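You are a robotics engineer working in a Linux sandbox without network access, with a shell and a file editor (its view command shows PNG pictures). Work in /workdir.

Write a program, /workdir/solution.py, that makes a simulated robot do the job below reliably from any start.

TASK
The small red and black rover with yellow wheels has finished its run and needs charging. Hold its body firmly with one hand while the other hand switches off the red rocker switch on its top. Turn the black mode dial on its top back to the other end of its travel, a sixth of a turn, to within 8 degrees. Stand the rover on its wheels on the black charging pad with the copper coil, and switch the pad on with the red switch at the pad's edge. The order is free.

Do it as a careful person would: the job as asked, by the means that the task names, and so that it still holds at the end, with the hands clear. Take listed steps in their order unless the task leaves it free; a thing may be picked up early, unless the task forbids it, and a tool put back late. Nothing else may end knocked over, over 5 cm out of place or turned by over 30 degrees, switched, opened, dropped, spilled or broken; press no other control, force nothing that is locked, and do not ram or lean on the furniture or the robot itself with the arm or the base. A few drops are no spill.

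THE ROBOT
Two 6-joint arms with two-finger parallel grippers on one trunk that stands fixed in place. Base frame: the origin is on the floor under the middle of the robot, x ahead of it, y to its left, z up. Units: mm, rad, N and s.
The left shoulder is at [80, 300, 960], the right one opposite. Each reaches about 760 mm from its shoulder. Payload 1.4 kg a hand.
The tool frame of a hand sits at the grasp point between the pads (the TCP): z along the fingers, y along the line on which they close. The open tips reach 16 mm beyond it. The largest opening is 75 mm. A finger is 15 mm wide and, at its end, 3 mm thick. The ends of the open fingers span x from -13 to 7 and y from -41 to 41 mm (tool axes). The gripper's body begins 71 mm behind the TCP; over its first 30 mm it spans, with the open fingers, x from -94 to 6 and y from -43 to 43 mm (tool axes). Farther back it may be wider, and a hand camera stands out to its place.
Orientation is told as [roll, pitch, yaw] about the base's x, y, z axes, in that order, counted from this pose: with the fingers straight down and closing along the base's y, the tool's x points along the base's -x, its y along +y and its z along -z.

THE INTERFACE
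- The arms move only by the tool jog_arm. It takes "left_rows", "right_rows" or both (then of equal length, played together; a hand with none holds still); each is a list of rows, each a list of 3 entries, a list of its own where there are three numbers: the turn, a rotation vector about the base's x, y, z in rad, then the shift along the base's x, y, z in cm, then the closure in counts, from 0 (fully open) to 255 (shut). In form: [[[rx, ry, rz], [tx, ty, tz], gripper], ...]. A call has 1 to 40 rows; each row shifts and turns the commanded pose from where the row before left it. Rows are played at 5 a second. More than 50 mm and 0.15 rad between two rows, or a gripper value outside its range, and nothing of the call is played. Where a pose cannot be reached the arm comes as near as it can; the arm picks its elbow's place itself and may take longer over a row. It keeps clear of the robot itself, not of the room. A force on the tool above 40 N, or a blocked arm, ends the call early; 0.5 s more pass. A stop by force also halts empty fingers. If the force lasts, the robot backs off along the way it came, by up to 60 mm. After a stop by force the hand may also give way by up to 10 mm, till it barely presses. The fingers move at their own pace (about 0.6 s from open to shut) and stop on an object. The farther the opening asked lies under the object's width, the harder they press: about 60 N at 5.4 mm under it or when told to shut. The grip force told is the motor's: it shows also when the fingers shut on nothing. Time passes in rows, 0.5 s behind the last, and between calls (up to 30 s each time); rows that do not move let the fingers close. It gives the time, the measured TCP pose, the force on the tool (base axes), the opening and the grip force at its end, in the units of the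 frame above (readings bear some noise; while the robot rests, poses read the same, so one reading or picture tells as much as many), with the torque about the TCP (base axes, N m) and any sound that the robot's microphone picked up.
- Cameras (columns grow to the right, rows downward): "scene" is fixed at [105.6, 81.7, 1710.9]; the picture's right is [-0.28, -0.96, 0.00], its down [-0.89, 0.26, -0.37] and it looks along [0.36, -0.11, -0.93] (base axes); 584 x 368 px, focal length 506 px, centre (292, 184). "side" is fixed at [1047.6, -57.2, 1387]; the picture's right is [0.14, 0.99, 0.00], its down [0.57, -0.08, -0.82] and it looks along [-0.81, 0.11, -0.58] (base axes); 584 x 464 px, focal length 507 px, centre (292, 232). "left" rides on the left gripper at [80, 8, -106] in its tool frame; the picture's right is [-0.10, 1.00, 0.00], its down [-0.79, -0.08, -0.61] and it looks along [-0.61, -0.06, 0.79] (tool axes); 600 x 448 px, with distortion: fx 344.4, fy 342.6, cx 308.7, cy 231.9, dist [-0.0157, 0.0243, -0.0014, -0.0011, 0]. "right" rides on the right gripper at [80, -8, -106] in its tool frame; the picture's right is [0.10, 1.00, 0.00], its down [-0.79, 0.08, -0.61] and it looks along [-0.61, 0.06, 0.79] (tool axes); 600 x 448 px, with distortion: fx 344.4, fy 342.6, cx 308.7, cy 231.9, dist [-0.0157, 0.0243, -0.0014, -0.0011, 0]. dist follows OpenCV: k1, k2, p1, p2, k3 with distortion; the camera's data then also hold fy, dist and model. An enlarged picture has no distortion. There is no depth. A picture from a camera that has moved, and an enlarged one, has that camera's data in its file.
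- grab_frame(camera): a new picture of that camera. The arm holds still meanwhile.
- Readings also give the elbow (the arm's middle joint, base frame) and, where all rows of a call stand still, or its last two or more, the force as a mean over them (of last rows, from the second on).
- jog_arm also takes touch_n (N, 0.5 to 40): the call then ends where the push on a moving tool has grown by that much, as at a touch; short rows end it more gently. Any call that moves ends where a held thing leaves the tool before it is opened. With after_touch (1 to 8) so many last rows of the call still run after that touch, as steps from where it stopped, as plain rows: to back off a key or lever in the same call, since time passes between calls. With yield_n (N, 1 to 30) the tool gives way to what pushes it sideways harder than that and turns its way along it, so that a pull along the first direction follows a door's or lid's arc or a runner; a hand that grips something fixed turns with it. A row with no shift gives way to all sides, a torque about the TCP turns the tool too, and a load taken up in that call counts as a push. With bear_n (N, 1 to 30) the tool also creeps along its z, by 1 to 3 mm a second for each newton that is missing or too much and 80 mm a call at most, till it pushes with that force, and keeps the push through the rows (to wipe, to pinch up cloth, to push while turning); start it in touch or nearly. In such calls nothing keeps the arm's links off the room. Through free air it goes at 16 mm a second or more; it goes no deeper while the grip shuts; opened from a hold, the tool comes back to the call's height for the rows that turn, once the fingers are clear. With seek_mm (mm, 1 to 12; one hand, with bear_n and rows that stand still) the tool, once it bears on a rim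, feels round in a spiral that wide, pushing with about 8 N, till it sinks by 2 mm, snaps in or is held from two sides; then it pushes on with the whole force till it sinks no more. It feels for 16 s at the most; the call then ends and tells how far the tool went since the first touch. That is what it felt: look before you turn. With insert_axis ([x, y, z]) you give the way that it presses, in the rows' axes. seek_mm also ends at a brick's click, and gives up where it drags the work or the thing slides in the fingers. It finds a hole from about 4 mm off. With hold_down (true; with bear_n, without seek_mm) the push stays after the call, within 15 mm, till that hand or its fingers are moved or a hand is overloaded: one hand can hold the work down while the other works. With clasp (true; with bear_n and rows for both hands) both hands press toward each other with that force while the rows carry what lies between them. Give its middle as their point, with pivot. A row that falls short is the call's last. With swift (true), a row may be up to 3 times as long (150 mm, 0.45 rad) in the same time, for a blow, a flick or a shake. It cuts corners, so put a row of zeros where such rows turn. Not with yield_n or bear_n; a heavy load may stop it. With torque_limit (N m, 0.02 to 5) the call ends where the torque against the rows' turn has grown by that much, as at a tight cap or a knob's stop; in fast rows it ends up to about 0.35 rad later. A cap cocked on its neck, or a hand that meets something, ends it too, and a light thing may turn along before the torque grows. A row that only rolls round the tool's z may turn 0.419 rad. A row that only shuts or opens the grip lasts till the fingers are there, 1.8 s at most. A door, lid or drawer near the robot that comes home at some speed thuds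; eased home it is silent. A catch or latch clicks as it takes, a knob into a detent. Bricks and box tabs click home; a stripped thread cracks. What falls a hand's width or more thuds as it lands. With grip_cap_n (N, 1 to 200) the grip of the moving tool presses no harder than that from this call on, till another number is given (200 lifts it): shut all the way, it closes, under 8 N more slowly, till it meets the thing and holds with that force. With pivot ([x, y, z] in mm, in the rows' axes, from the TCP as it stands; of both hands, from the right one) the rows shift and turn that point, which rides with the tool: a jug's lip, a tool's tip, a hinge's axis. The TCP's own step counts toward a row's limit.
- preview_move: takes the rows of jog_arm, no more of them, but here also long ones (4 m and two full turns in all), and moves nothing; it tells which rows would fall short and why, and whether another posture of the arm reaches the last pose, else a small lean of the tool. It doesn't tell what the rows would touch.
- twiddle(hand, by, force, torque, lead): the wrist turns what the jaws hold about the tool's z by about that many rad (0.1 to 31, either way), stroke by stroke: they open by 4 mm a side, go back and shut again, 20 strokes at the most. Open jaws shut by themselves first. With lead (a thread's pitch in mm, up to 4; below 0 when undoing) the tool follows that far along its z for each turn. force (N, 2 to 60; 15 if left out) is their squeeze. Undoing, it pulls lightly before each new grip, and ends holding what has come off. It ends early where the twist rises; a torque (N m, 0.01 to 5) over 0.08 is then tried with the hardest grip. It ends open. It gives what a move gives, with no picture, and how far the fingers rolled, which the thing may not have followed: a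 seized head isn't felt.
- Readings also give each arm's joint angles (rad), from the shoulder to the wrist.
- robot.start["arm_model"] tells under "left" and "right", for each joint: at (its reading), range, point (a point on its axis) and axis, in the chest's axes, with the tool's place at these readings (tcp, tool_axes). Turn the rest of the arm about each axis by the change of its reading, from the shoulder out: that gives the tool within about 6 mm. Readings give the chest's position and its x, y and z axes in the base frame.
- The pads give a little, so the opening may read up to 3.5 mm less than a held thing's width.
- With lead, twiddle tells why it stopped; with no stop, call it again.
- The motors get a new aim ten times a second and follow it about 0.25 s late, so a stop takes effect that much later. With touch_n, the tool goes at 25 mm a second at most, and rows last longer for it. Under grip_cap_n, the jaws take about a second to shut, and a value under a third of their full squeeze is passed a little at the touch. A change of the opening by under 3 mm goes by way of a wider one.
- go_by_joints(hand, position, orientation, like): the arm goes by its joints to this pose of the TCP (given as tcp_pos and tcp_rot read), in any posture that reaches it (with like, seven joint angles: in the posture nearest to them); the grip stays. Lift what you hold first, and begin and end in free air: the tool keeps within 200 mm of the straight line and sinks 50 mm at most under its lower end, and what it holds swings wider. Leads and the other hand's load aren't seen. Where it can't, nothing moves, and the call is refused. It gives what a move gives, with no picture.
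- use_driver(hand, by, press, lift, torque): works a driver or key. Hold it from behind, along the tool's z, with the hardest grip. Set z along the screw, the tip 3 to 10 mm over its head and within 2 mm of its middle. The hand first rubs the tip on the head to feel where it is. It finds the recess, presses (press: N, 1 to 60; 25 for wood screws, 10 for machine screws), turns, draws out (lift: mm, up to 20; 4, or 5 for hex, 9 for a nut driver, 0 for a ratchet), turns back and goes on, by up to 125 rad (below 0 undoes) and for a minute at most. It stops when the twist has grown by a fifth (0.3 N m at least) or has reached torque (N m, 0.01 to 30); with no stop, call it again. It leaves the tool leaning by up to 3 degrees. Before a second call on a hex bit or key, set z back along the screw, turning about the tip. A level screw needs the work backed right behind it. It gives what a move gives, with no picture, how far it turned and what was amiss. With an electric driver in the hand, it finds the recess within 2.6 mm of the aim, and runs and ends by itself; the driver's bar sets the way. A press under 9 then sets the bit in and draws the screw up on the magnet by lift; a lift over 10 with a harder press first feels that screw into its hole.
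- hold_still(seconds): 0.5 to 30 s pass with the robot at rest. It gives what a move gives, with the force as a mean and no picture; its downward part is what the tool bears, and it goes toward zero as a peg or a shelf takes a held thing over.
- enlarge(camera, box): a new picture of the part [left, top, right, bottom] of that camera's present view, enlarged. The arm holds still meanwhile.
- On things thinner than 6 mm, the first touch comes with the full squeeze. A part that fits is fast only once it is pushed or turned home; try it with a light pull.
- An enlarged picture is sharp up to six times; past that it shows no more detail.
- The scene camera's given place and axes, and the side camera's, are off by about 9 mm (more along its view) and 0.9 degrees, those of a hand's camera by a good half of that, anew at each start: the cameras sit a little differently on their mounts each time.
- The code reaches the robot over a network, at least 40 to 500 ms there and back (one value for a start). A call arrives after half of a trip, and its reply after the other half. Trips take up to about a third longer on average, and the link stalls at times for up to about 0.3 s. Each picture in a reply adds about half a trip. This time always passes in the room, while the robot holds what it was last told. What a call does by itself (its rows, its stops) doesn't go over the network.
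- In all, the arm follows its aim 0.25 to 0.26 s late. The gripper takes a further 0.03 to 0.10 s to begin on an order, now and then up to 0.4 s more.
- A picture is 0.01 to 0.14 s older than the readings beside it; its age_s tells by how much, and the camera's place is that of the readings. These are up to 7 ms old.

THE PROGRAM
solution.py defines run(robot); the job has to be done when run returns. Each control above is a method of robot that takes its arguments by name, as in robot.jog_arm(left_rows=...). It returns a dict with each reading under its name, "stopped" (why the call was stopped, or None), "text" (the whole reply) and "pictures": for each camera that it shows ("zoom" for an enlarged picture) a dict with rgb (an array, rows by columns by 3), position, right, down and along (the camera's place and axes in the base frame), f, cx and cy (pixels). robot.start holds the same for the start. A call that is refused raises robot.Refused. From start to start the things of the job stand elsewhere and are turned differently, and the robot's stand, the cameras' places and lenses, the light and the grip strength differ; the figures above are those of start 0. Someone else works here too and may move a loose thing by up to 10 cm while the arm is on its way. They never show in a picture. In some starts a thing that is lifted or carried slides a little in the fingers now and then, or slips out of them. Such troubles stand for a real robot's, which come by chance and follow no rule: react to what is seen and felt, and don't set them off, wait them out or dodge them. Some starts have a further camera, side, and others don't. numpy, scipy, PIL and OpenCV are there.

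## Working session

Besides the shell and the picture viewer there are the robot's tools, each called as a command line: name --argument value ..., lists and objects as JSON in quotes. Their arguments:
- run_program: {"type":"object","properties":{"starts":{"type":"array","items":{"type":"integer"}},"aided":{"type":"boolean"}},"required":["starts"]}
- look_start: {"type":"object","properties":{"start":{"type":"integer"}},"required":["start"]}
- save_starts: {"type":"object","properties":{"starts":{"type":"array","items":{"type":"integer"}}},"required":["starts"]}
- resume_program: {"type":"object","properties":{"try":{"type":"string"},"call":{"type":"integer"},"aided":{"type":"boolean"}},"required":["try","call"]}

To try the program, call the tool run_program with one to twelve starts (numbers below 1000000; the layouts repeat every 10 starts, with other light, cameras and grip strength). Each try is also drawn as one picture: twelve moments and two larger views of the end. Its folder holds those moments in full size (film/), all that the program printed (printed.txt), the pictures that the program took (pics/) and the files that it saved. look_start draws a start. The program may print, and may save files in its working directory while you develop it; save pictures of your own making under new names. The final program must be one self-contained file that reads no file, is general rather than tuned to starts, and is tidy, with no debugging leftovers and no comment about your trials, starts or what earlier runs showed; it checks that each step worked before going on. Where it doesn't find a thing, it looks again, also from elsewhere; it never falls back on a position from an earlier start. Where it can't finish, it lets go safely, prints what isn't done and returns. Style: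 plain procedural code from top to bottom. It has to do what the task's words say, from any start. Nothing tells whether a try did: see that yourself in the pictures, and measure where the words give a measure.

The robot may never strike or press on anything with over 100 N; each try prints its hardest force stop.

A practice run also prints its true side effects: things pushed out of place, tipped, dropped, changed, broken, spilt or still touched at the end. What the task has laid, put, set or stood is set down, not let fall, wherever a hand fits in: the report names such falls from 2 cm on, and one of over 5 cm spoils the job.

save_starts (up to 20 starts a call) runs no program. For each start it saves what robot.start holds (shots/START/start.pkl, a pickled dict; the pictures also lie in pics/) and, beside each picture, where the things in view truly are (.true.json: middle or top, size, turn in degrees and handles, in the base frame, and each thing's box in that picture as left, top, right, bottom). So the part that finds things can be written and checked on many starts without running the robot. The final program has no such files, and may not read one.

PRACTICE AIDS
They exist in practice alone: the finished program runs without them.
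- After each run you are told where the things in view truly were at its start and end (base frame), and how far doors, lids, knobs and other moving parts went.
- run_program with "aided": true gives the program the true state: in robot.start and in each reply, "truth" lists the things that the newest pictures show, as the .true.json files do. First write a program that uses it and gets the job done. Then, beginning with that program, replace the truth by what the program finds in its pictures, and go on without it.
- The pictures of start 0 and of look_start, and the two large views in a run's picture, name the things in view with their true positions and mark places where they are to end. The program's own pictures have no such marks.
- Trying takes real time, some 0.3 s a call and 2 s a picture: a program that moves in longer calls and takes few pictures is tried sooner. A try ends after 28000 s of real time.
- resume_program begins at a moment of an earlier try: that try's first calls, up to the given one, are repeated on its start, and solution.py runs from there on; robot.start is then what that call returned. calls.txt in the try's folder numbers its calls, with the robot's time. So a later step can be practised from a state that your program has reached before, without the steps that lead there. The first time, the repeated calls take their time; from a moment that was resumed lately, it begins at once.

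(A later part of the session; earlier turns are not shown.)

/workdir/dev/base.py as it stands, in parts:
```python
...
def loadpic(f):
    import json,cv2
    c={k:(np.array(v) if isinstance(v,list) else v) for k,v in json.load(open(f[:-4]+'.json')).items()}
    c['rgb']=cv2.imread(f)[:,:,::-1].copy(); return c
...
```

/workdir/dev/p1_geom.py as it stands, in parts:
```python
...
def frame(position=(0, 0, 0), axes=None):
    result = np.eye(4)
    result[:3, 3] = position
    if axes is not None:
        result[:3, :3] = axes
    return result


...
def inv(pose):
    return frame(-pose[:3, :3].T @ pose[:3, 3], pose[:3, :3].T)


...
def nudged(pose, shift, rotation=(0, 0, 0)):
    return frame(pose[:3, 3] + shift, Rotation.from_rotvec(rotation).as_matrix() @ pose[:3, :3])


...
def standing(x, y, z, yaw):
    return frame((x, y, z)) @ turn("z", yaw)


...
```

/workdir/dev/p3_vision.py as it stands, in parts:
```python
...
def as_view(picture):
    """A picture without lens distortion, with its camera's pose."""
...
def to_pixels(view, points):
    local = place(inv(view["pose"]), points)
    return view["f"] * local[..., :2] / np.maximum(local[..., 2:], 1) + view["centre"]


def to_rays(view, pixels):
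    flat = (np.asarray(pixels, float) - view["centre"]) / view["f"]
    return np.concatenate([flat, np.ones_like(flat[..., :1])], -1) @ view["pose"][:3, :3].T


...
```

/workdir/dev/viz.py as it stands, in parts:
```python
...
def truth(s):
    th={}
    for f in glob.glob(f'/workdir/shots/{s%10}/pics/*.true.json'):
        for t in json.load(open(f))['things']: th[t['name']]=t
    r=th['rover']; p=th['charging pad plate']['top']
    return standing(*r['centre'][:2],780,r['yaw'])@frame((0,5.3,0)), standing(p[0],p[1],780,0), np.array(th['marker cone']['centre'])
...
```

save_starts --starts '[40,41,42,43,44,45,46,47,48,49,50,51,52,53,54,55,56,57,58,59]'

```text
shots/40: start.pkl, pics/000_scene.true.json, pics/000_right.true.json, pics/000_left.true.json, pics/000_side.true.json
shots/41: start.pkl, pics/000_scene.true.json, pics/000_right.true.json, pics/000_left.true.json, pics/000_side.true.json
shots/42: start.pkl, pics/000_scene.true.json, pics/000_right.true.json, pics/000_left.true.json, pics/000_side.true.json
shots/43: start.pkl, pics/000_scene.true.json, pics/000_right.true.json, pics/000_left.true.json, pics/000_side.true.json
shots/44: start.pkl, pics/000_scene.true.json, pics/000_right.true.json, pics/000_left.true.json, pics/000_side.true.json
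shots/45: start.pkl, pics/000_scene.true.json, pics/000_right.true.json, pics/000_left.true.json, pics/000_side.true.json
shots/46: start.pkl, pics/000_scene.true.json, pics/000_right.true.json, pics/000_left.true.json, pics/000_side.true.json
shots/47: start.pkl, pics/000_scene.true.json, pics/000_right.true.json, pics/000_left.true.json, pics/000_side.true.json
shots/48: start.pkl, pics/000_scene.true.json, pics/000_right.true.json, pics/000_left.true.json, pics/000_side.true.json
shots/49: start.pkl, pics/000_scene.true.json, pics/000_right.true.json, pics/000_left.true.json, pics/000_side.true.json
shots/50: start.pkl, pics/000_scene.true.json, pics/000_right.true.json, pics/000_left.true.json, pics/000_side.true.json
shots/51: start.pkl, pics/000_scene.true.json, pics/000_right.true.json, pics/000_left.true.json, pics/000_side.true.json
shots/52: start.pkl, pics/000_scene.true.json, pics/000_right.true.json, pics/000_left.true.json, pics/000_side.true.json
shots/53: start.pkl, pics/000_scene.true.json, pics/000_right.true.json, pics/000_left.true.json, pics/000_side.true.json
shots/54: start.pkl, pics/000_scene.true.json, pics/000_right.true.json, pics/000_left.true.json, pics/000_side.true.json
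shots/55: start.pkl, pics/000_scene.true.json, pics/000_right.true.json, pics/000_left.true.json, pics/000_side.true.json
shots/56: start.pkl, pics/000_scene.true.json, pics/000_right.true.json, pics/000_left.true.json, pics/000_side.true.json
shots/57: start.pkl, pics/000_scene.true.json, pics/000_right.true.json, pics/000_left.true.json, pics/000_side.true.json
shots/58: start.pkl, pics/000_scene.true.json, pics/000_right.true.json, pics/000_left.true.json, pics/000_side.true.json
shots/59: start.pkl, pics/000_scene.true.json, pics/000_right.true.json, pics/000_left.true.json, pics/000_side.true.json
```

```bash
cd /workdir/dev; cat > t8.py <<'E'
from viz import *
from base import pose as rp
acc={'left':[],'right':[]}
info=[]
for s in range(60):
    d=pickle.load(open(f'../shots/{s}/start.pkl','rb'))
    th={}
    for f in glob.glob(f'../shots/{s}/pics/*.true.json'):
        for t in json.load(open(f))['things']: th[t['name']]=t
    same=np.allclose(truth(s)[0][:2,3],(standing(*th['rover']['centre'][:2],780,th['rover']['yaw'])@frame((0,5.3,0)))[:2,3]) if 'rover' in th else None
    if not same or 'side' not in d['pictures'] or abs(d['left_tcp_pos'][1]-300)>10 or abs(d['right_tcp_pos'][1]+300)>10: print(s,same,list(d['pictures']),d['left_tcp_pos'],d['left_tcp_rot'],d['right_tcp_pos'])
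    for h in('left','right'):
        v=as_view(d['pictures'][h]); T=frame(*rp(d,h)); C=inv(T)@v['pose']; p=d['pictures'][h]
        acc[h].append(np.r_[C[:3,3],100*C[:3,2],p['f'],p['cx'],p['cy'],p['rgb'].shape[:2],d[h+'_grip_width']])
for h in acc: print(h,np.mean(acc[h],0),np.std(acc[h],0))
v=as_view(loadpic('../runs/004_start6/pics/028_left.png'))
a=cv2.resize(v['image'][180:400,30:240,::-1],None,fx=4,fy=4,interpolation=cv2.INTER_CUBIC); b=cv2.resize(v['image'][180:400,370:580,::-1],None,fx=4,fy=4,interpolation=cv2.INTER_CUBIC)
cv2.imwrite('m.png',255*np.clip(np.hstack([a,b])/255,0,1)**.6)
E
python3 t8.py
```

```text
11 True ['scene', 'right', 'left', 'side'] [257.3, 596.4, 883.7] [0.011, 0.006, 0.002] [396.7, -300.8, 884.2]
21 True ['scene', 'right', 'left', 'side'] [257.3, 596.5, 883.7] [0.011, 0.005, 0.002] [396.8, -300.7, 884.4]
31 True ['scene', 'right', 'left', 'side'] [257.5, 596.0, 884.2] [0.009, 0.004, 0.002] [396.7, -298.8, 883.9]
41 True ['scene', 'right', 'left', 'side'] [257.6, 596.0, 883.7] [0.009, 0.002, 0.002] [396.9, -298.1, 884.4]
51 True ['scene', 'right', 'left', 'side'] [257.5, 596.1, 884.2] [0.009, 0.003, 0.002] [396.7, -298.8, 884.1]
left [  79.6    7.9 -106.4  -60.9   -6.    79.1  344.4  308.7  231.9  448.   600.    75. ] [0.3 0.3 0.2 0.1 0.1 0.1 0.  0.  0.  0.  0.  0.2]
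right [  79.4   -7.7 -105.7  -60.9    5.9   79.1  344.4  308.7  231.9  448.   600.    75. ] [0.5 0.5 0.3 0.1 0.1 0.1 0.  0.  0.  0.  0.  0.1][ WARN:0@0.866] global loadsave.cpp:1063 imwrite_ Unsupported depth image for selected encoder is fallbacked to CV_8U.
```

View /workdir/dev/m.png

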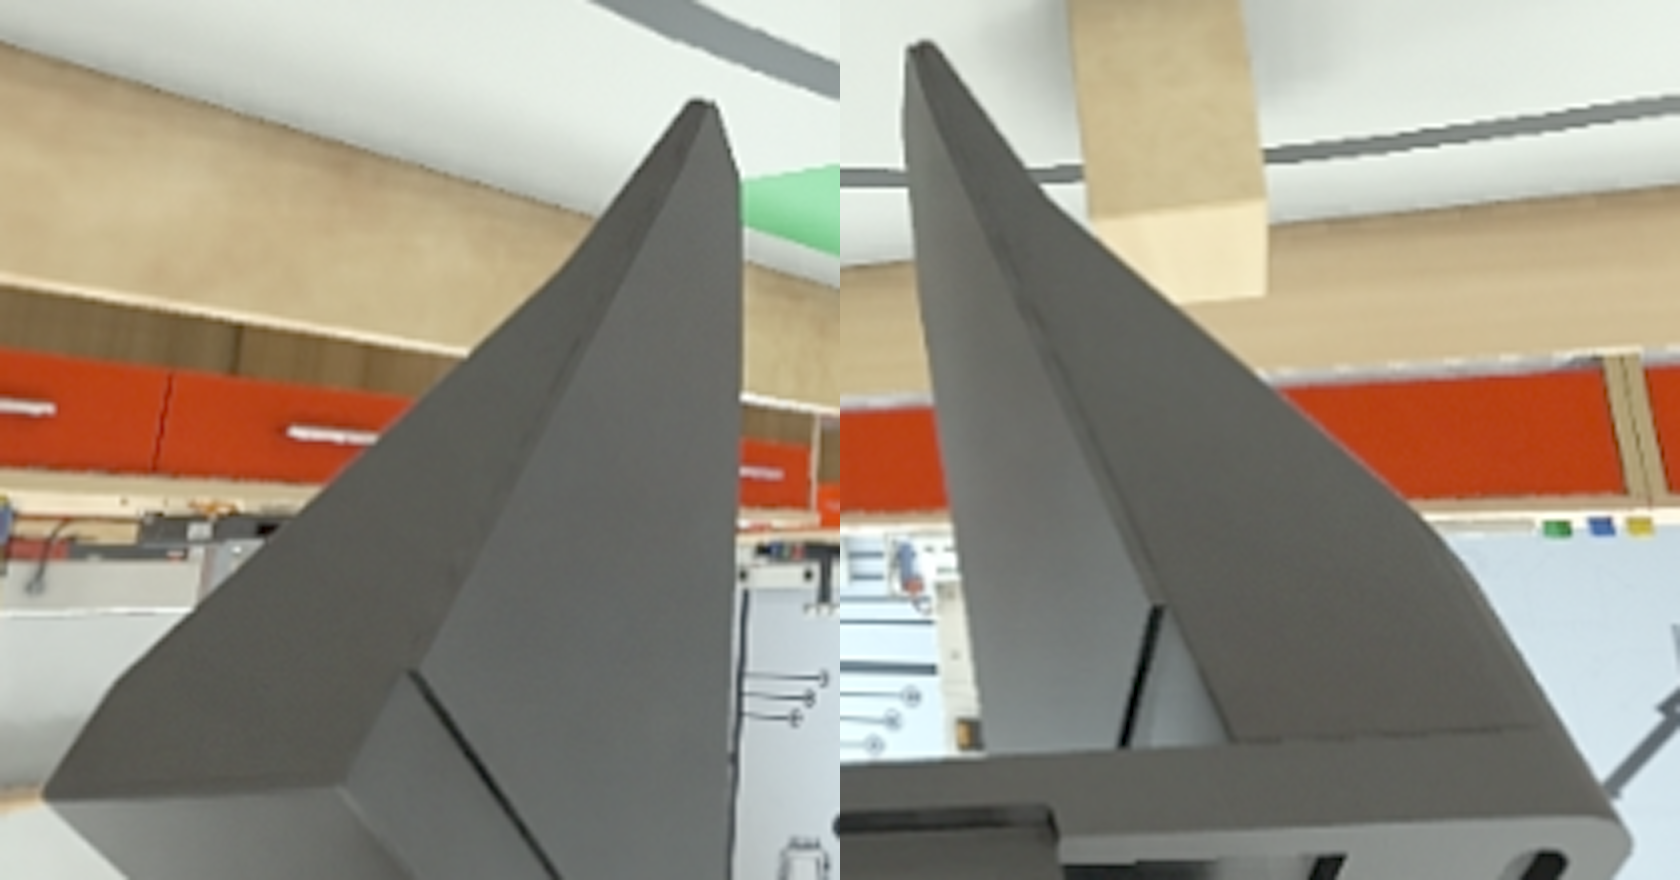

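```bash
cd /workdir/dev; cat > t9.py <<'E'
from viz import *
from base import pose as rp
from scipy.optimize import least_squares
v=as_view(loadpic('../runs/004_start6/pics/028_left.png'))
d=pickle.load(open('../shots/6/start.pkl','rb')); C=inv(frame(*rp(d,'left')))@as_view(d['pictures']['left'])['pose']
pts={'A':((714,102),(66,47)),'B':((690,100),(90,40)),'C':((741,180),(63,135)),'D':((562,270),(208,205)),'E':((115,682),(590,525)),'F':((412,672),(320,605))}
px={k:np.array([(np.array(a)+.5)/4-.5+(30,180),(np.array(b)+.5)/4-.5+(370,180)]) for k,(a,b) in pts.items()}
def res(x):
    v['pose']=nudged(C,x[:3],x[3:6]); r=[x[3:6]/.009]
    P=x[6:].reshape(-1,3)
    r.append((P[0]-[6,37.45,16])*10)
    for p,k in zip(P,px): r.append((to_pixels(v,np.array([p*[1,-1,1],p]))-px[k]).ravel()/.5)
    return np.concatenate(r)
s=least_squares(res,np.r_[np.zeros(6),np.tile([6,38,0],6)])
print(s.x[:3],np.degrees(s.x[3:6]),s.cost); print(s.x[6:].reshape(-1,3)-[0,37.45,0])
res(s.x)
for u,sg in(((np.array([737,760])+.5)/4-.5+(30,180),-1),((np.array([145,750])+.5)/4-.5+(370,180),1)):
    for y in(37.5,38.5,40):
        r=to_rays(v,u);o=v['pose'][:3,3]; print(y,o+r*(sg*y-o[1])/r[1])
E
python3 t9.py
```

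```text
[ 3.2 -1.2 -0.8] [-1.9  0.  -1.5] 97.52110808035525
[[  6.   -0.   16. ]
 [  6.2   2.6  16.5]
 [ -9.8   2.2  23.2]
 [ 14.3   2.7 -21.6]
 [ 33.7   2.  -70.6]
 [ 26.1  -6.8 -67. ]]
37.5 [-40.9 -37.5 -31.1]
38.5 [-43.7 -38.5 -29.4]
40 [-47.9 -40.  -26.8]
37.5 [-42.3  37.5 -34.9]
38.5 [-46.3  38.5 -32.6]
40 [-52.3  40.  -29.1]
```

```bash
cd /workdir; ls; ls dev; cat dev/base.py; cat dev/p1_geom.py
```

```text
dev
pics
runs
shots
solution.py
start0
base.py
feas.py
m.png
mont.py
p1_geom.py
p2_models.py
p3_vision.py
scenes0.png
scenes1.png
summ.py
t1.py
t2.py
t3.py
t4.py
t5.py
t6.py
t7.py
t8.py
t9.py
viz.py
import numpy as np, pickle, time
from scipy.spatial.transform import Rotation as Rot
R0=np.diag([-1.,1,-1])
def proj(c,p):
    d=np.array(p)-c['position']; z=d@c['along']
    return c['cx']+c['f']*(d@c['right'])/z, c['cy']+c['f']*(d@c['down'])/z
def pose(r,h):
    return np.array(r[h+'_tcp_pos']), Rot.from_euler('xyz',r[h+'_tcp_rot']).as_matrix()@R0
def rows_to(p0,Ra,p1,Rb,g,step=30,astep=.1):
    rv=Rot.from_matrix(Rb@Ra.T).as_rotvec(); d=np.array(p1)-p0
    n=int(max(1,np.ceil(np.linalg.norm(d)/step),np.ceil(np.linalg.norm(rv)/astep)))
    return [[list(rv/n),list(d/n/10),g]]*n
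def rz(a): return Rot.from_euler('z',a,degrees=True).as_matrix()
def ry(a): return Rot.from_euler('y',a,degrees=True).as_matrix()
def rx(a): return Rot.from_euler('x',a,degrees=True).as_matrix()
def short(r,h):
    return f"t={r['clock']} {h} p={r[h+'_tcp_pos']} r={r[h+'_tcp_rot']} F={r[h+'_force']} M={r[h+'_moment']} w={r[h+'_grip_width']} gf={r[h+'_gripper_force']} q={r[h+'_joint angles']} stop={r['stopped']}"
def zoom(robot,cam,p,w):
    c=robot.grab_frame(camera=cam)['pictures'][cam] if cam in('left','right') else robot.start['pictures'][cam]
    u,v=proj(c,p); H,W=c['rgb'].shape[:2]
    return robot.enlarge(camera=cam,box=[int(max(0,u-w)),int(max(0,v-w*.75)),int(min(W,u+w)),int(min(H,v+w*.75))])
def rodr(a,t):
    K=np.array([[0,-a[2],a[1]],[a[2],0,-a[0]],[-a[1],a[0],0]])
    return np.eye(3)+np.sin(t)*K+(1-np.cos(t))*K@K
J=[0,1,3,4,5,6]
def arm(start,h):
    m=start['arm_model'][h]
    ax=np.array(m['axis'])[J]; ax/=np.linalg.norm(ax,axis=1)[:,None]
    return dict(at=np.array(m['at'])[J],rng=np.array(m['range'])[J],pt=np.array(m['point'])[J]+start['chest position'],ax=ax,
        tcp=np.array(m['tcp'])+start['chest position'],R=Rot.from_matrix(np.array(m['tool_axes']).T).as_matrix())
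def fk(A,q):
    R=np.eye(3);t=np.zeros(3);P=[];X=[]
    for i in range(6):
        P.append(R@A['pt'][i]+t);X.append(R@A['ax'][i])
        Ri=rodr(A['ax'][i],q[i]-A['at'][i])
        t=R@(A['pt'][i]-Ri@A['pt'][i])+t;R=R@Ri
    return R@A['tcp']+t,R@A['R'],np.array(P),np.array(X)
def ik(A,p,R,q0=None,it=60):
    q=(A['at'] if q0 is None else q0).copy()
    for k in range(it):
        pp,RR,P,X=fk(A,q)
        e=np.r_[(p-pp)/200,Rot.from_matrix(R@RR.T).as_rotvec()]
        if np.linalg.norm(e)<1e-4:break
        Jm=np.vstack([np.cross(X,pp-P).T/200,X.T])
        dq=np.linalg.solve(Jm.T@Jm+1e-3*np.eye(6),Jm.T@e)
        dq*=min(1,.4/np.abs(dq).max())
        q=np.clip(q+dq,A['rng'][:,0],A['rng'][:,1])
    return q,np.linalg.norm(e)
def margin(A,q): return np.minimum(q-A['rng'][:,0],A['rng'][:,1]-q)
def loadpic(f):
    import json,cv2
    c={k:(np.array(v) if isinstance(v,list) else v) for k,v in json.load(open(f[:-4]+'.json')).items()}
    c['rgb']=cv2.imread(f)[:,:,::-1].copy(); return c
def ray(c,u,v):
    return c['along']+(u-c['cx'])/c['f']*c['right']+(v-c['cy'])/c['f']*c['down']
def onz(c,u,v,z):
    d=ray(c,u,v); return c['position']+d*(z-c['position'][2])/d[2]
import itertools

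import cv2
import numpy as np
from scipy.spatial import ConvexHull
from scipy.spatial.transform import Rotation

# ---------------------------------------------------------------- frames (mm, 4 x 4 matrices)


def frame(position=(0, 0, 0), axes=None):
    result = np.eye(4)
    result[:3, 3] = position
    if axes is not None:
        result[:3, :3] = axes
    return result


def turn(axis, degrees):
    return frame(axes=Rotation.from_euler(axis, degrees, degrees=True).as_matrix())


def inv(pose):
    return frame(-pose[:3, :3].T @ pose[:3, 3], pose[:3, :3].T)


def place(pose, points):
    return np.asarray(points, float) @ pose[:3, :3].T + pose[:3, 3]


def unit(vector):
    return vector / np.linalg.norm(vector, axis=-1, keepdims=True)


def gap(start, end):
    """The shift and the rotation vector that lead from one pose to another."""
    return end[:3, 3] - start[:3, 3], Rotation.from_matrix(end[:3, :3] @ start[:3, :3].T).as_rotvec()


def nudged(pose, shift, rotation=(0, 0, 0)):
    return frame(pose[:3, 3] + shift, Rotation.from_rotvec(rotation).as_matrix() @ pose[:3, :3])


def yaw_of(pose):
    return np.degrees(np.arctan2(pose[1, 0], pose[0, 0]))


def tilt_of(pose):
    return np.degrees(np.arccos(np.clip(pose[2, 2], -1, 1)))


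def standing(x, y, z, yaw):
    return frame((x, y, z)) @ turn("z", yaw)


def wrapped(degrees):
    return (degrees + 180) % 360 - 180
```

```bash
cd /workdir; cat dev/p2_models.py; cat dev/p3_vision.py; cat dev/viz.py
```

```text
# ---------------------------------------------------------------- what the things look like

BLACK, GREY, WHITE, MAT = (45, 45, 47), (150, 150, 150), (225, 225, 225), (185, 187, 185)
RED, GREEN, YELLOW, COPPER = (185, 35, 35), (50, 165, 75), (205, 165, 30), (150, 95, 55)
SLATE, ORANGE = (62, 63, 67), (230, 100, 30)


def solid(points, colour):
    points = np.array(points, float)
    planes = np.unique(ConvexHull(points).equations.round(5), axis=0)
    return {"points": points, "planes": planes, "colour": colour}


def block(x, y, z, colour, bevel=0):
    points = []
    for signs in itertools.product((0, 1), repeat=3):
        corner = np.array([x[signs[0]], y[signs[1]], z[signs[2]]], float)
        inward = bevel * (1 - 2 * np.array(signs))
        points += [corner + inward * (1 - np.eye(3)[k]) for k in range(3 if bevel else 1)]
    return solid(points, colour)


def drum(axis, centre, radius, span, colour, sides=20):
    angles = np.arange(sides) * 2 * np.pi / sides
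    ring = np.c_[np.cos(angles), np.sin(angles)] * radius + centre
    return solid(np.vstack([np.insert(ring, axis, end, axis=1) for end in span]), colour)


def label(x, y, z, width, height):
    return block((x - width / 2, x + width / 2), (y - height / 2, y + height / 2), (z - 1, z + 0.1), WHITE)


def rocker(pivot, raised):
    """A rocker along y whose end on the side `raised` (+1 or -1) stands up."""
    profile = [(-14.3, 2), (14.3, 2), (-14.6, 6), (12.0, 11.8)]
    return solid([np.add(pivot, (x, raised * y, z)) for x in (-9, 9) for y, z in profile], RED)


# The rover's frame lies on the ground under the middle of its deck: x to its left, y to its rear.
DECK_TOP, BELLY, HALF_WIDTH, HALF_LENGTH, AXLE_Y = 54.0, 20.0, 55.0, 85.0, -35.0
ROVER_SWITCH, ROVER_LAMP = np.array([-33.0, -40, 54]), np.array([0.0, -75.5, 55])
DIAL, DIAL_RADIUS, DIAL_TOP = np.array([0.0, 40, 54]), 13.0, 72.0
ROVER_PARTS = [
    block((-55, 55), (-85, 85), (46, 54), BLACK, 1),
    block((-55, 55), (-85, 85), (20, 46), RED, 5),
    drum(2, DIAL[:2], DIAL_RADIUS, (54, DIAL_TOP), BLACK),
    drum(2, (25, -50), 11.5, (54, 56), GREY),
    drum(2, (25, -50), 8.7, (56, 61.5), GREEN),
    drum(2, (0, 65), 13, (8, 20), GREY),
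    label(25.2, -67.8, 54, 14.6, 7), label(-33, -63.9, 54, 31, 6.6), label(0.3, 14.1, 54, 35, 9),
    label(13.1, 61.4, 54, 12, 6), label(-12.3, 61.4, 54, 16.5, 6),
]
for side in (-1, 1):
    ROVER_PARTS += [
        drum(0, (AXLE_Y, 32), 31.5, (side * 56, side * 78), BLACK, 28),
        drum(0, (AXLE_Y, 32), 23, (side * 78, side * 80), YELLOW),
        drum(1, (side * 13, 34), 8, (-96, -85), GREY, 12),
    ]
ROVER_ON = ROVER_PARTS + [rocker(ROVER_SWITCH, -1)]
ROVER_OFF = ROVER_PARTS + [rocker(ROVER_SWITCH, 1)]

# The pad's frame lies on the table under the coil, with the switch box on its -x side.
PAD_TOP, PAD_HALF = 3.0, 120.0
PAD_SWITCH, PAD_LAMP = np.array([-150.0, 20, 30]), np.array([-150.0, -42, 31])
PAD_PARTS = [
    block((-120, 120), (-120, 120), (0, 3), SLATE),
    block((-180, -120), (-60, 60), (0, 30), SLATE, 4),
    drum(2, (0, 0), 62.5, (2, 3.1), COPPER, 40),
    drum(2, (0, 0), 29.5, (2, 3.2), SLATE, 24),
    label(0, -90.3, 3, 88, 15), label(-150, -4, 30, 32, 6.6),
]
PAD_OFF = PAD_PARTS + [rocker(PAD_SWITCH, 1)]
PAD_ON = PAD_PARTS + [rocker(PAD_SWITCH, -1)]

TIP = 16.0


def fingers(opening, grow=0.0):
    """Both fingers in the tool frame, grown by a margin."""
    parts = []
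    for side in (-1, 1):
        for sections in (((0, -6, 0, 2.5), (26, -32, 0.5, 8)), ((26, -32, 0.5, 8), (68, -74, 2.5, 27))):
            points = [(x, side * (opening / 2 + y), TIP - back + grow * (back == 0))
                      for back, edge, inner, outer in sections
                      for x in (6 + grow, edge - grow) for y in (inner - grow, outer + grow)]
            parts.append(solid(points, BLACK))
    return parts


def gripper(opening, grow):
    reach = opening / 2 + 27 + grow
    return fingers(opening, grow) + [block((-100 - grow, 6 + grow), (-reach, reach), (-90, -50 + grow), BLACK)]


# ---------------------------------------------------------------- fitting a model to a picture


def as_view(picture):
    """A picture without lens distortion, with its camera's pose."""
    image, f, cx, cy = picture["rgb"], picture["f"], picture["cx"], picture["cy"]
    if picture.get("dist") is not None:
        lens = np.array([[f, 0, cx], [0, picture.get("fy", f), cy], [0, 0, 1]])
        pinhole = np.array([[f, 0, cx], [0, f, cy], [0, 0, 1]])
        maps = cv2.initUndistortRectifyMap(lens, np.array(picture["dist"], float), None, pinhole,
                                           image.shape[1::-1], cv2.CV_32FC1)
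        image = cv2.remap(image, *maps, cv2.INTER_LINEAR, borderMode=cv2.BORDER_REPLICATE)
    axes = Rotation.from_matrix(np.c_[picture["right"], picture["down"], picture["along"]]).as_matrix()
    return {"image": image.astype(np.float32), "f": f, "centre": np.array([cx, cy]) - 0.5,
            "pose": frame(picture["position"], axes), "screens": []}


def to_pixels(view, points):
    local = place(inv(view["pose"]), points)
    return view["f"] * local[..., :2] / np.maximum(local[..., 2:], 1) + view["centre"]


def to_rays(view, pixels):
    flat = (np.asarray(pixels, float) - view["centre"]) / view["f"]
    return np.concatenate([flat, np.ones_like(flat[..., :1])], -1) @ view["pose"][:3, :3].T


def colours_at(image, pixels):
    grid = np.asarray(pixels, np.float32)
    return cv2.remap(image, grid[..., 0], grid[..., 1], cv2.INTER_LINEAR, borderMode=cv2.BORDER_REPLICATE)


def cast(parts, pose, origin, rays):
    """Which part each ray meets first (-1: none), and how far along the ray."""
    origin, rays = place(inv(pose), origin), rays @ pose[:3, :3]
    first, depth = np.full(len(rays), -1), np.full(len(rays), np.inf)
    for index, part in enumerate(parts):
        slope = rays @ part["planes"][:, :3].T + 1e-12
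        along = -(origin @ part["planes"][:, :3].T + part["planes"][:, 3]) / slope
        enter = np.where(slope < 0, along, 0).max(1)
        hit = (enter < np.where(slope > 0, along, np.inf).min(1)) & (enter < depth)
        first[hit], depth[hit] = index, enter[hit]
    return first, depth


def in_sight(view, points):
    """Which points lie in the picture and are not hidden by one of the view's screens."""
    pixels, eye = to_pixels(view, points), view["pose"][:3, 3]
    seen = ((pixels > 3) & (pixels < np.array(view["image"].shape[1::-1]) - 4)).all(1)
    seen &= (points - eye) @ view["pose"][:3, 2] > 10
    for parts, pose in view["screens"]:
        seen[seen] = cast(parts, pose, eye, points[seen] - eye)[1] > 1
    return seen


def outline(view, parts, pose, ground):
    """Visible points on the parts' outlines: their places, image normals and steps in colour."""
    points, normals, owners = [], [], []
    for index, part in enumerate(parts):
        corners = place(pose, part["points"])
        if place(inv(view["pose"]), corners)[:, 2].min() < 5:
            continue
        pixels = to_pixels(view, corners)
        ring = cv2.convexHull(pixels.astype(np.float32), returnPoints=False)[:, 0]
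        a, b = ring, np.roll(ring, -1)
        sides = pixels[b] - pixels[a]
        lengths = np.linalg.norm(sides, axis=1)
        ends = np.cumsum(lengths)
        marks = np.arange(1, ends[-1], max(3, ends[-1] / 260))
        k = np.searchsorted(ends, marks)
        share = (1 - (ends[k] - marks) / lengths[k])[:, None]
        points.append(corners[a[k]] * (1 - share) + corners[b[k]] * share)
        normals.append(unit(sides[k])[:, ::-1] * (1, -1))
        owners.append(np.full(len(k), index))
    if not points:
        return np.zeros((0, 3)), np.zeros((0, 2)), np.zeros((0, 3))
    points, normals, owners = np.vstack(points), np.vstack(normals), np.concatenate(owners)
    seen = in_sight(view, points)
    points, normals, owners = points[seen], normals[seen], owners[seen]
    pixels, eye = to_pixels(view, points), view["pose"][:3, 3]
    inner = cast(parts, pose, eye, to_rays(view, pixels - 1.5 * normals))[0]
    outer, depth = cast(parts, pose, eye, to_rays(view, pixels + 1.5 * normals))
    palette = np.array([part["colour"] for part in parts] + [ground], float)
    steps = palette[inner] - palette[outer]
    own_depth = (points - eye) @ view["pose"][:3, 2]
    keep = (inner == owners) & (np.linalg.norm(steps, axis=1) > 50) & (depth > own_depth * (1 - 12 / view["f"]))
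    return points[keep], normals[keep], steps[keep]


HUES = np.array([[0.4, 0.4, 0.4], [1, -1, 0], [0.4, 0.4, -0.8]]).T


def edge_candidates(image, pixels, normals, steps, reach, stride):
    """Along each normal: where the picture's colour steps the way the model's does, and how clearly."""
    offsets = np.arange(-int(reach / stride) - 2, int(reach / stride) + 3) * stride
    line = colours_at(image, pixels[:, None] + offsets[:, None] * normals[:, None])
    found = (line[:, :-2] - line[:, 2:]) @ HUES
    along = np.einsum("ijk,ik->ij", found, unit(steps @ HUES))
    strength = np.maximum(along, 0) * (along / (np.linalg.norm(found, axis=2) + 1)) ** 4
    before, here, after = strength[:, :-2], strength[:, 1:-1], strength[:, 2:]
    peak = (here >= before) & (here > after)
    where = offsets[2:-2] + stride * np.clip(0.5 * (after - before) / (2 * here - before - after + 1e-6), -0.5, 0.5)
    return where, peak * here ** 2 / (here ** 2 + 25.0 ** 2)


def fit(view, parts, guess, slack, blur_mm=7.0, ground=MAT):
    """Refines a pose on the picture's edges. slack: how far (mm, degrees) the guess may be off.

    Gives the pose and the share of the outline that the picture confirms."""
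    pose, share = guess, 0.0
    middle = np.mean(parts[0]["points"], axis=0)
    stiffness = np.repeat([1 / slack[0] ** 2, 1 / np.radians(slack[1]) ** 2], 3)
    spread = max(2.0, blur_mm * view["f"] / np.linalg.norm(place(guess, middle) - view["pose"][:3, 3]))
    spreads = np.r_[np.geomspace(spread, 1.5, 2 + int(2 * np.log2(spread / 1.5))), 1.2]
    for spread in spreads:
        points, normals, steps = outline(view, parts, pose, ground)
        if len(points) < 40:
            return guess, 0.0
        stride = max(1.0, spread / 4)
        image = cv2.GaussianBlur(view["image"], (0, 0), 0.7 * stride)
        pixels, own = to_pixels(view, points), place(inv(pose), points)
        where, clarity = edge_candidates(image, pixels, normals, steps, 3 * spread + 1, stride)
        for _ in range(6):
            points, pivot = place(pose, own), place(pose, middle)
            local = place(inv(view["pose"]), points)
            miss = where - np.sum((to_pixels(view, points) - pixels) * normals, 1)[:, None]
            belief = clarity * np.exp(-0.5 * (miss / spread) ** 2)
            total = belief.sum(1)
            weight = total / (total + 0.15) * 50 / len(points) / spread ** 2
            pull = (belief * miss).sum(1) / (total + 1e-9)
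            slope = np.c_[normals, -np.sum(normals * local[:, :2], 1) / local[:, 2]] * view["f"] / local[:, 2:]
            slope = slope @ view["pose"][:3, :3].T
            slope = np.c_[slope, np.cross(points - pivot, slope)]
            back = np.r_[place(guess, middle) - pivot, gap(pose, guess)[1]]
            step = np.linalg.solve(slope.T @ (slope * weight[:, None]) + np.diag(stiffness),
                                   slope.T @ (weight * pull) + stiffness * back)
            pose = nudged(frame(pivot), step[:3], step[3:]) @ frame(-pivot) @ pose
        share = np.mean((clarity * (np.abs(miss) < 2)).max(1) > 0.3)
    return pose, share


def traits(colours):
    """How red, green, orange and dark each colour is, from 0 to 1."""
    red, green, blue = np.moveaxis(np.asarray(colours, np.float32) + 12, -1, 0)
    rise = lambda value, low, high: np.clip((value - low) / (high - low), 0, 1)
    warm, yellow = np.log(red / green), np.log(green / blue)
    return np.stack([rise(warm, 0.3, 0.8) * rise(warm - 2 * yellow, 0, 0.4),
                     rise(-warm, 0.2, 0.6),
                     rise(warm, 0.12, 0.3) * rise(yellow, 0.1, 0.25),
                     rise(-np.maximum(red, green), -170, -110)], -1).astype(np.float32)


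def search(view, parts, guess, level, radius, yaws, cell=3.0):
    """Looks for a standing thing round a guess, by matching its top view at the height `level`.

    Gives the best few poses, each with its score (1: a perfect match)."""
    half = int(max(np.abs(part["points"][:, :2]).max() for part in parts) * 1.15 / cell) + 2
    spots = lambda n: np.stack(np.meshgrid(*[np.arange(-n, n + 1) * cell] * 2), -1)
    plan = spots(half).reshape(-1, 2)
    first, depth = cast(parts, np.eye(4), np.array([0, 0, 1e5]), np.c_[plan, np.full(len(plan), level - 1e5)] / 1e5)
    looks = traits([part["colour"] for part in parts] + [MAT])[first].reshape(2 * half + 1, -1, 4)
    mask = (first >= 0).reshape(2 * half + 1, -1, 1).astype(np.float32)
    mask[..., 0] *= cv2.dilate(looks[..., 3], np.ones((9, 9), np.uint8)) > 0
    wanted = cv2.GaussianBlur(looks * mask, (0, 0), 1.2)
    sums = wanted.sum((0, 1))
    kernel = wanted * (sums > 5) / (sums + 1e-6)
    around = np.dstack([mask[..., 0]] * 3 + [cv2.dilate(mask, np.ones((9, 9), np.uint8)) - mask[..., 0]])
    kernel -= around / around.sum((0, 1)) * (1, 1, 1, 0.5)
    perfect = (kernel * wanted).sum()

    reach = half + int(radius / cell)
    ground = place(guess, np.dstack([spots(reach), np.full((2 * reach + 1,) * 2, level)]))
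    image = cv2.GaussianBlur(view["image"], (0, 0), max(0.3, 0.4 * cell * view["f"] / np.linalg.norm(guess[:3, 3] - view["pose"][:3, 3])))
    seen = in_sight(view, ground.reshape(-1, 3)).reshape(2 * reach + 1, -1, 1)
    scene = cv2.GaussianBlur(traits(colours_at(image, to_pixels(view, ground))) * seen, (0, 0), 1.2)
    results = []
    for yaw in yaws:
        turned = cv2.warpAffine(kernel, cv2.getRotationMatrix2D((half, half), -float(yaw), 1), kernel.shape[:2])
        _, score, _, (i, j) = cv2.minMaxLoc(cv2.matchTemplate(scene, turned, cv2.TM_CCORR))
        results.append((score / perfect, guess @ standing((i + half - reach) * cell, (j + half - reach) * cell, 0, yaw)))
    best = []
    for score, pose in sorted(results, key=lambda item: -item[0]):
        if all(np.linalg.norm(gap(pose, other)[0]) > 20 or np.linalg.norm(gap(pose, other)[1]) > 0.3 for _, other in best):
            best.append((score, pose))
    return best[:3]


exec(open('/workdir/dev/p1_geom.py').read()); exec(open('/workdir/dev/p2_models.py').read()); exec(open('/workdir/dev/p3_vision.py').read())
import json,glob,pickle,time
from base import loadpic
np.set_printoptions(precision=1,suppress=True,linewidth=170)
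def truth(s):
    th={}
    for f in glob.glob(f'/workdir/shots/{s%10}/pics/*.true.json'):
        for t in json.load(open(f))['things']: th[t['name']]=t
    r=th['rover']; p=th['charging pad plate']['top']
    return standing(*r['centre'][:2],780,r['yaw'])@frame((0,5.3,0)), standing(p[0],p[1],780,0), np.array(th['marker cone']['centre'])
def draw(view,items,k=1,txt=''):
    im=cv2.resize(view['image'][:,:,::-1].astype(np.uint8),None,fx=k,fy=k,interpolation=cv2.INTER_CUBIC)
    for parts,pose,col in items:
        P,N,S=outline(view,parts,pose,MAT)
        for u in to_pixels(view,P): cv2.circle(im,tuple(np.round(((u+.5)*k-.5)*16).astype(int)),10,col,-1,cv2.LINE_AA,4)
    cv2.putText(im,txt,(4,18),0,.55,(0,0,0),4); cv2.putText(im,txt,(4,18),0,.55,(0,255,255),1)
    return im
def mont(ims,cols,out='/workdir/dev/m.png'):
    H=max(i.shape[0] for i in ims); W=max(i.shape[1] for i in ims)
    M=np.zeros((H*((len(ims)+cols-1)//cols),W*cols,3),np.uint8)
    for k,i in enumerate(ims): M[k//cols*H:k//cols*H+i.shape[0],k%cols*W:k%cols*W+i.shape[1]]=i
    cv2.imwrite(out,M)
def err(a,b):
    d,r=gap(b,a); return f'{d} {np.degrees(r)}'
```

```bash
cd /workdir; cat dev/feas.py; cat dev/t7.py; cat dev/t6.py; ls runs | tail -30; ls runs/$(ls runs | tail -1)
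```

```text
from base import *
import json,glob
S0=pickle.load(open('../shots/0/start.pkl','rb'))
ARM={h:arm(S0,h) for h in('left','right')}
def hand_pts(w):
    P=[];Rr=[]
    for sg in(-1,1):
        for s in (0,12,25,40,55,68,78):
            t=min(27,3+.35*s); xe=-6-s if s<56 else -100
            for x in np.linspace(6,xe,max(2,int((6-xe)/18)+1)):
                for y in (w/2,w/2+t): P.append([x,sg*y,16-s]);Rr.append(0)
    for x in(-94,-44,6):
        for y in(-43,0,43):
            for z in(-71,-90): P.append([x,y,z]);Rr.append(0)
    for z in(-110,-135,-160,-180): P.append([-44,0,z]);Rr.append(31)
    P.append([-88,0,-100]);Rr.append(18)
    for x in(0,20,40,60): P.append([x,0,-120]);Rr.append(8)
    P.append([86,0,-118]);Rr.append(24)
    return np.array(P,float),np.array(Rr,float)
def arm_pts(A,q,h):
    p,R,P,X=fk(A,q)
    up=X[4]*(1 if h=='left' else -1)
    pts=[P[4]+up*10,P[4]+up*28,P[3],(P[3]+P[4])/2,P[3]*.75+P[2]*.25,P[3]*.5+P[2]*.5]
    return np.array(pts),np.array([36,36,45,38,42,42.])
def box(P,lo,hi):
    d=np.maximum(lo-P,P-hi); return np.linalg.norm(np.maximum(d,0),axis=1)+np.minimum(d.max(1),0)
def world(P,pad,cone):
    d=box(P,np.array([pad[0]-198,pad[1]-188,700]),np.array([pad[0]-180,2000,860]))
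    d=np.minimum(d,box(P,np.array([pad[0]-198,pad[1]-188,700]),np.array([2000,pad[1]-170,860])))
    d=np.minimum(d,box(P,np.array([pad[0]-180,pad[1]-50,700]),np.array([pad[0]-115,pad[1]+55,820])))
    r=np.linalg.norm(P[:,:2]-cone[:2],axis=1)-np.interp(P[:,2],[780,786,787,869],[42,42,24,8])
    d=np.minimum(d,np.hypot(np.maximum(r,0),np.maximum(P[:,2]-869,0))+np.minimum(np.maximum(r,P[:,2]-869),0))
    return d
def rover_d(P):
    d=np.minimum(box(P,np.array([-80,-69,0]),np.array([-55,-3,64])),box(P,np.array([55,-69,0]),np.array([80,-3,64])))
    d=np.minimum(d,np.maximum(np.hypot(P[:,0],P[:,1]-62)-14,P[:,2]-20))
    d=np.minimum(d,np.maximum(np.hypot(P[:,0],P[:,1]-40)-14,np.abs(P[:,2]-64)-10))
    return d
def grasps(th=22):
    G=[]
    for name,n,ts in(('right',np.array([-1,0,0.]),[20,35,50,65]),('rear',np.array([0,1,0.]),[-42,-30,30,42]),('left',np.array([1,0,0.]),[20,35,50,65])):
        for t in ts:
            e=np.array([55*n[0],t,0]) if n[0] else np.array([t,85,0])
            for dl in(-45,-30,-15,0,15,30,45):
                f=rz(dl)@-n
                for sg in(1,-1):
                    z=f*np.cos(np.radians(th))-[0,0,np.sin(np.radians(th))]
                    x=sg*np.cross([0,0,1],f)
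                    R=np.c_[x,np.cross(z,x),z]
                    p=e-n*6+[0,0,39]
                    P,Rr=hand_pts(56)
                    c=min((rover_d(p+n*b+P@R.T)-Rr).min() for b in(0,15,30))
                    if c>5: G.append((name,t,dl,sg,p,R,n))
    return G
def check(h,p,R,pad,cone,w=56):
    A=ARM[h]; best=None
    q0=A['at'].copy(); q0[0]=np.arctan2(p[1]-A['pt'][0][1],p[0]-60)*A['ax'][0][2]; q0[3]=0
    q,e=ik(A,p,R,q0,30)
    if e>1e-3: return -99,q
    m=margin(A,q)
    if m.min()<.08 or q[2]<.35: return -50,q
    P,Rr=hand_pts(w); P=p+P@R.T
    Pa,Ra=arm_pts(A,q,h)
    return min((world(P,pad,cone)-Rr).min(),(world(Pa,pad,cone)-Ra).min()),q
def layout(s):
    th={}
    for f in glob.glob(f'../shots/{s}/pics/*.true.json'):
        for t in json.load(open(f))['things']: th[t['name']]=t
    yaw=th['rover']['yaw']; o=np.array(th['rover']['centre'])+rz(yaw)@[0,5.5,-27]
    return o,yaw,np.array(th['charging pad plate']['top']),np.array(th['marker cone']['centre'])
if __name__=='__main__':
    G=grasps(); print(len(G))
    for s in range(10):
        o,yaw,pad,cone=layout(s); Rv=rz(yaw); out=[]
        for g in G:
            c=min(check('left',o+Rv@(g[4]+g[6]*b),Rv@g[5],pad,cone)[0] for b in(0,30))
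            if c>0: out.append((round(c),)+g[:4])
        out.sort(reverse=True)
        print(s,o.round(),yaw,len(out))
        for nm in('right','rear','left'):
            print('    ',[o_ for o_ in out if o_[1]==nm and abs(o_[3])<=15][:4],[o_ for o_ in out if o_[1]==nm and abs(o_[3])>15][:4])
from viz import *
from base import pose as rp
ims=[]
Tr,Tp,cone=truth(6)
for f in ['008_left','019_left','028_left','038_right']:
    v=as_view(loadpic(f'../runs/004_start6/pics/{f}.png'))
    sg=1 if 'left' in f else -1
    cam=frame((80,8*sg,-106),Rotation.from_matrix(np.c_[[-.1*sg,1,0],[-.79,-.08*sg,-.61],[-.61,-.06*sg,.79]]).as_matrix())
    v['screens']=[(gripper(75,5),v['pose']@inv(cam))]
    P,sh=fit(v,ROVER_ON,Tr,(20,6),14); print(f,round(sh,2),err(P,Tr))
    ims.append(draw(v,[(ROVER_ON,P,(255,255,0))],1,f))
acc={'left':[],'right':[]}
for s in range(20):
    d=pickle.load(open(f'../shots/{s}/start.pkl','rb'))
    for h in('left','right'):
        v=as_view(d['pictures'][h]); T=frame(*rp(d,h))
        m=fingers(d[h+'_grip_width'])
        P,sh=fit(v,m,T,(6,.6),7)
        E=inv(T)@P; acc[h].append(np.r_[E[:3,3],np.degrees(Rotation.from_matrix(E[:3,:3]).as_rotvec()),sh*10])
        if s==3: ims.append(draw(v,[(m,P,(255,255,0)),(m,T,(0,0,255))],1,h))
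for h in acc: print(h,np.mean(acc[h],0),np.std(acc[h],0))
mont(ims,3)
from viz import *
ims=[]
for s in list(range(10))+[11,23]:
    Tr,Tp,cone=truth(s)
    v=as_view(loadpic(sorted(glob.glob(f'../runs/006_start{s}/pics/*_scene.png'))[-1]))
    t=time.time()
    a=search(v,ROVER_ON,standing(550,50,780,0),55,400,range(0,360,8))
    b=search(v,PAD_OFF,standing(550,50,780,0),3,400,range(0,360,8),4.)
    t1=time.time()-t
    print(s,'rover',[round(x[0],2) for x in a],err(a[0][1],Tr),'pad',[round(x[0],2) for x in b],err(b[0][1],Tp),round(t1,1))
    fs=sorted(glob.glob(f'../runs/006_start{s}/pics/*zoom.png'))
    for f,m,g,T in((fs[0],ROVER_ON,a[0][1],Tr),(fs[1],PAD_OFF,b[0][1],Tp)):
        z=as_view(loadpic(f)); t=time.time()
        P,sh=fit(z,m,g,(20,2)); print('      ',round(sh,2),err(P,T),round(time.time()-t,2))
        if s in(0,1,6): ims.append(draw(z,[(m,P,(255,255,0))],1,str(s)))
mont(ims,2)
002_start0
003_start6
004_start6
005_start7
006_start0
006_start1
006_start11
006_start2
006_start23
006_start3
006_start4
006_start5
006_start6
006_start7
006_start8
006_start9
calls.txt
film
film.png
pics
printed.txt
solution.py
```

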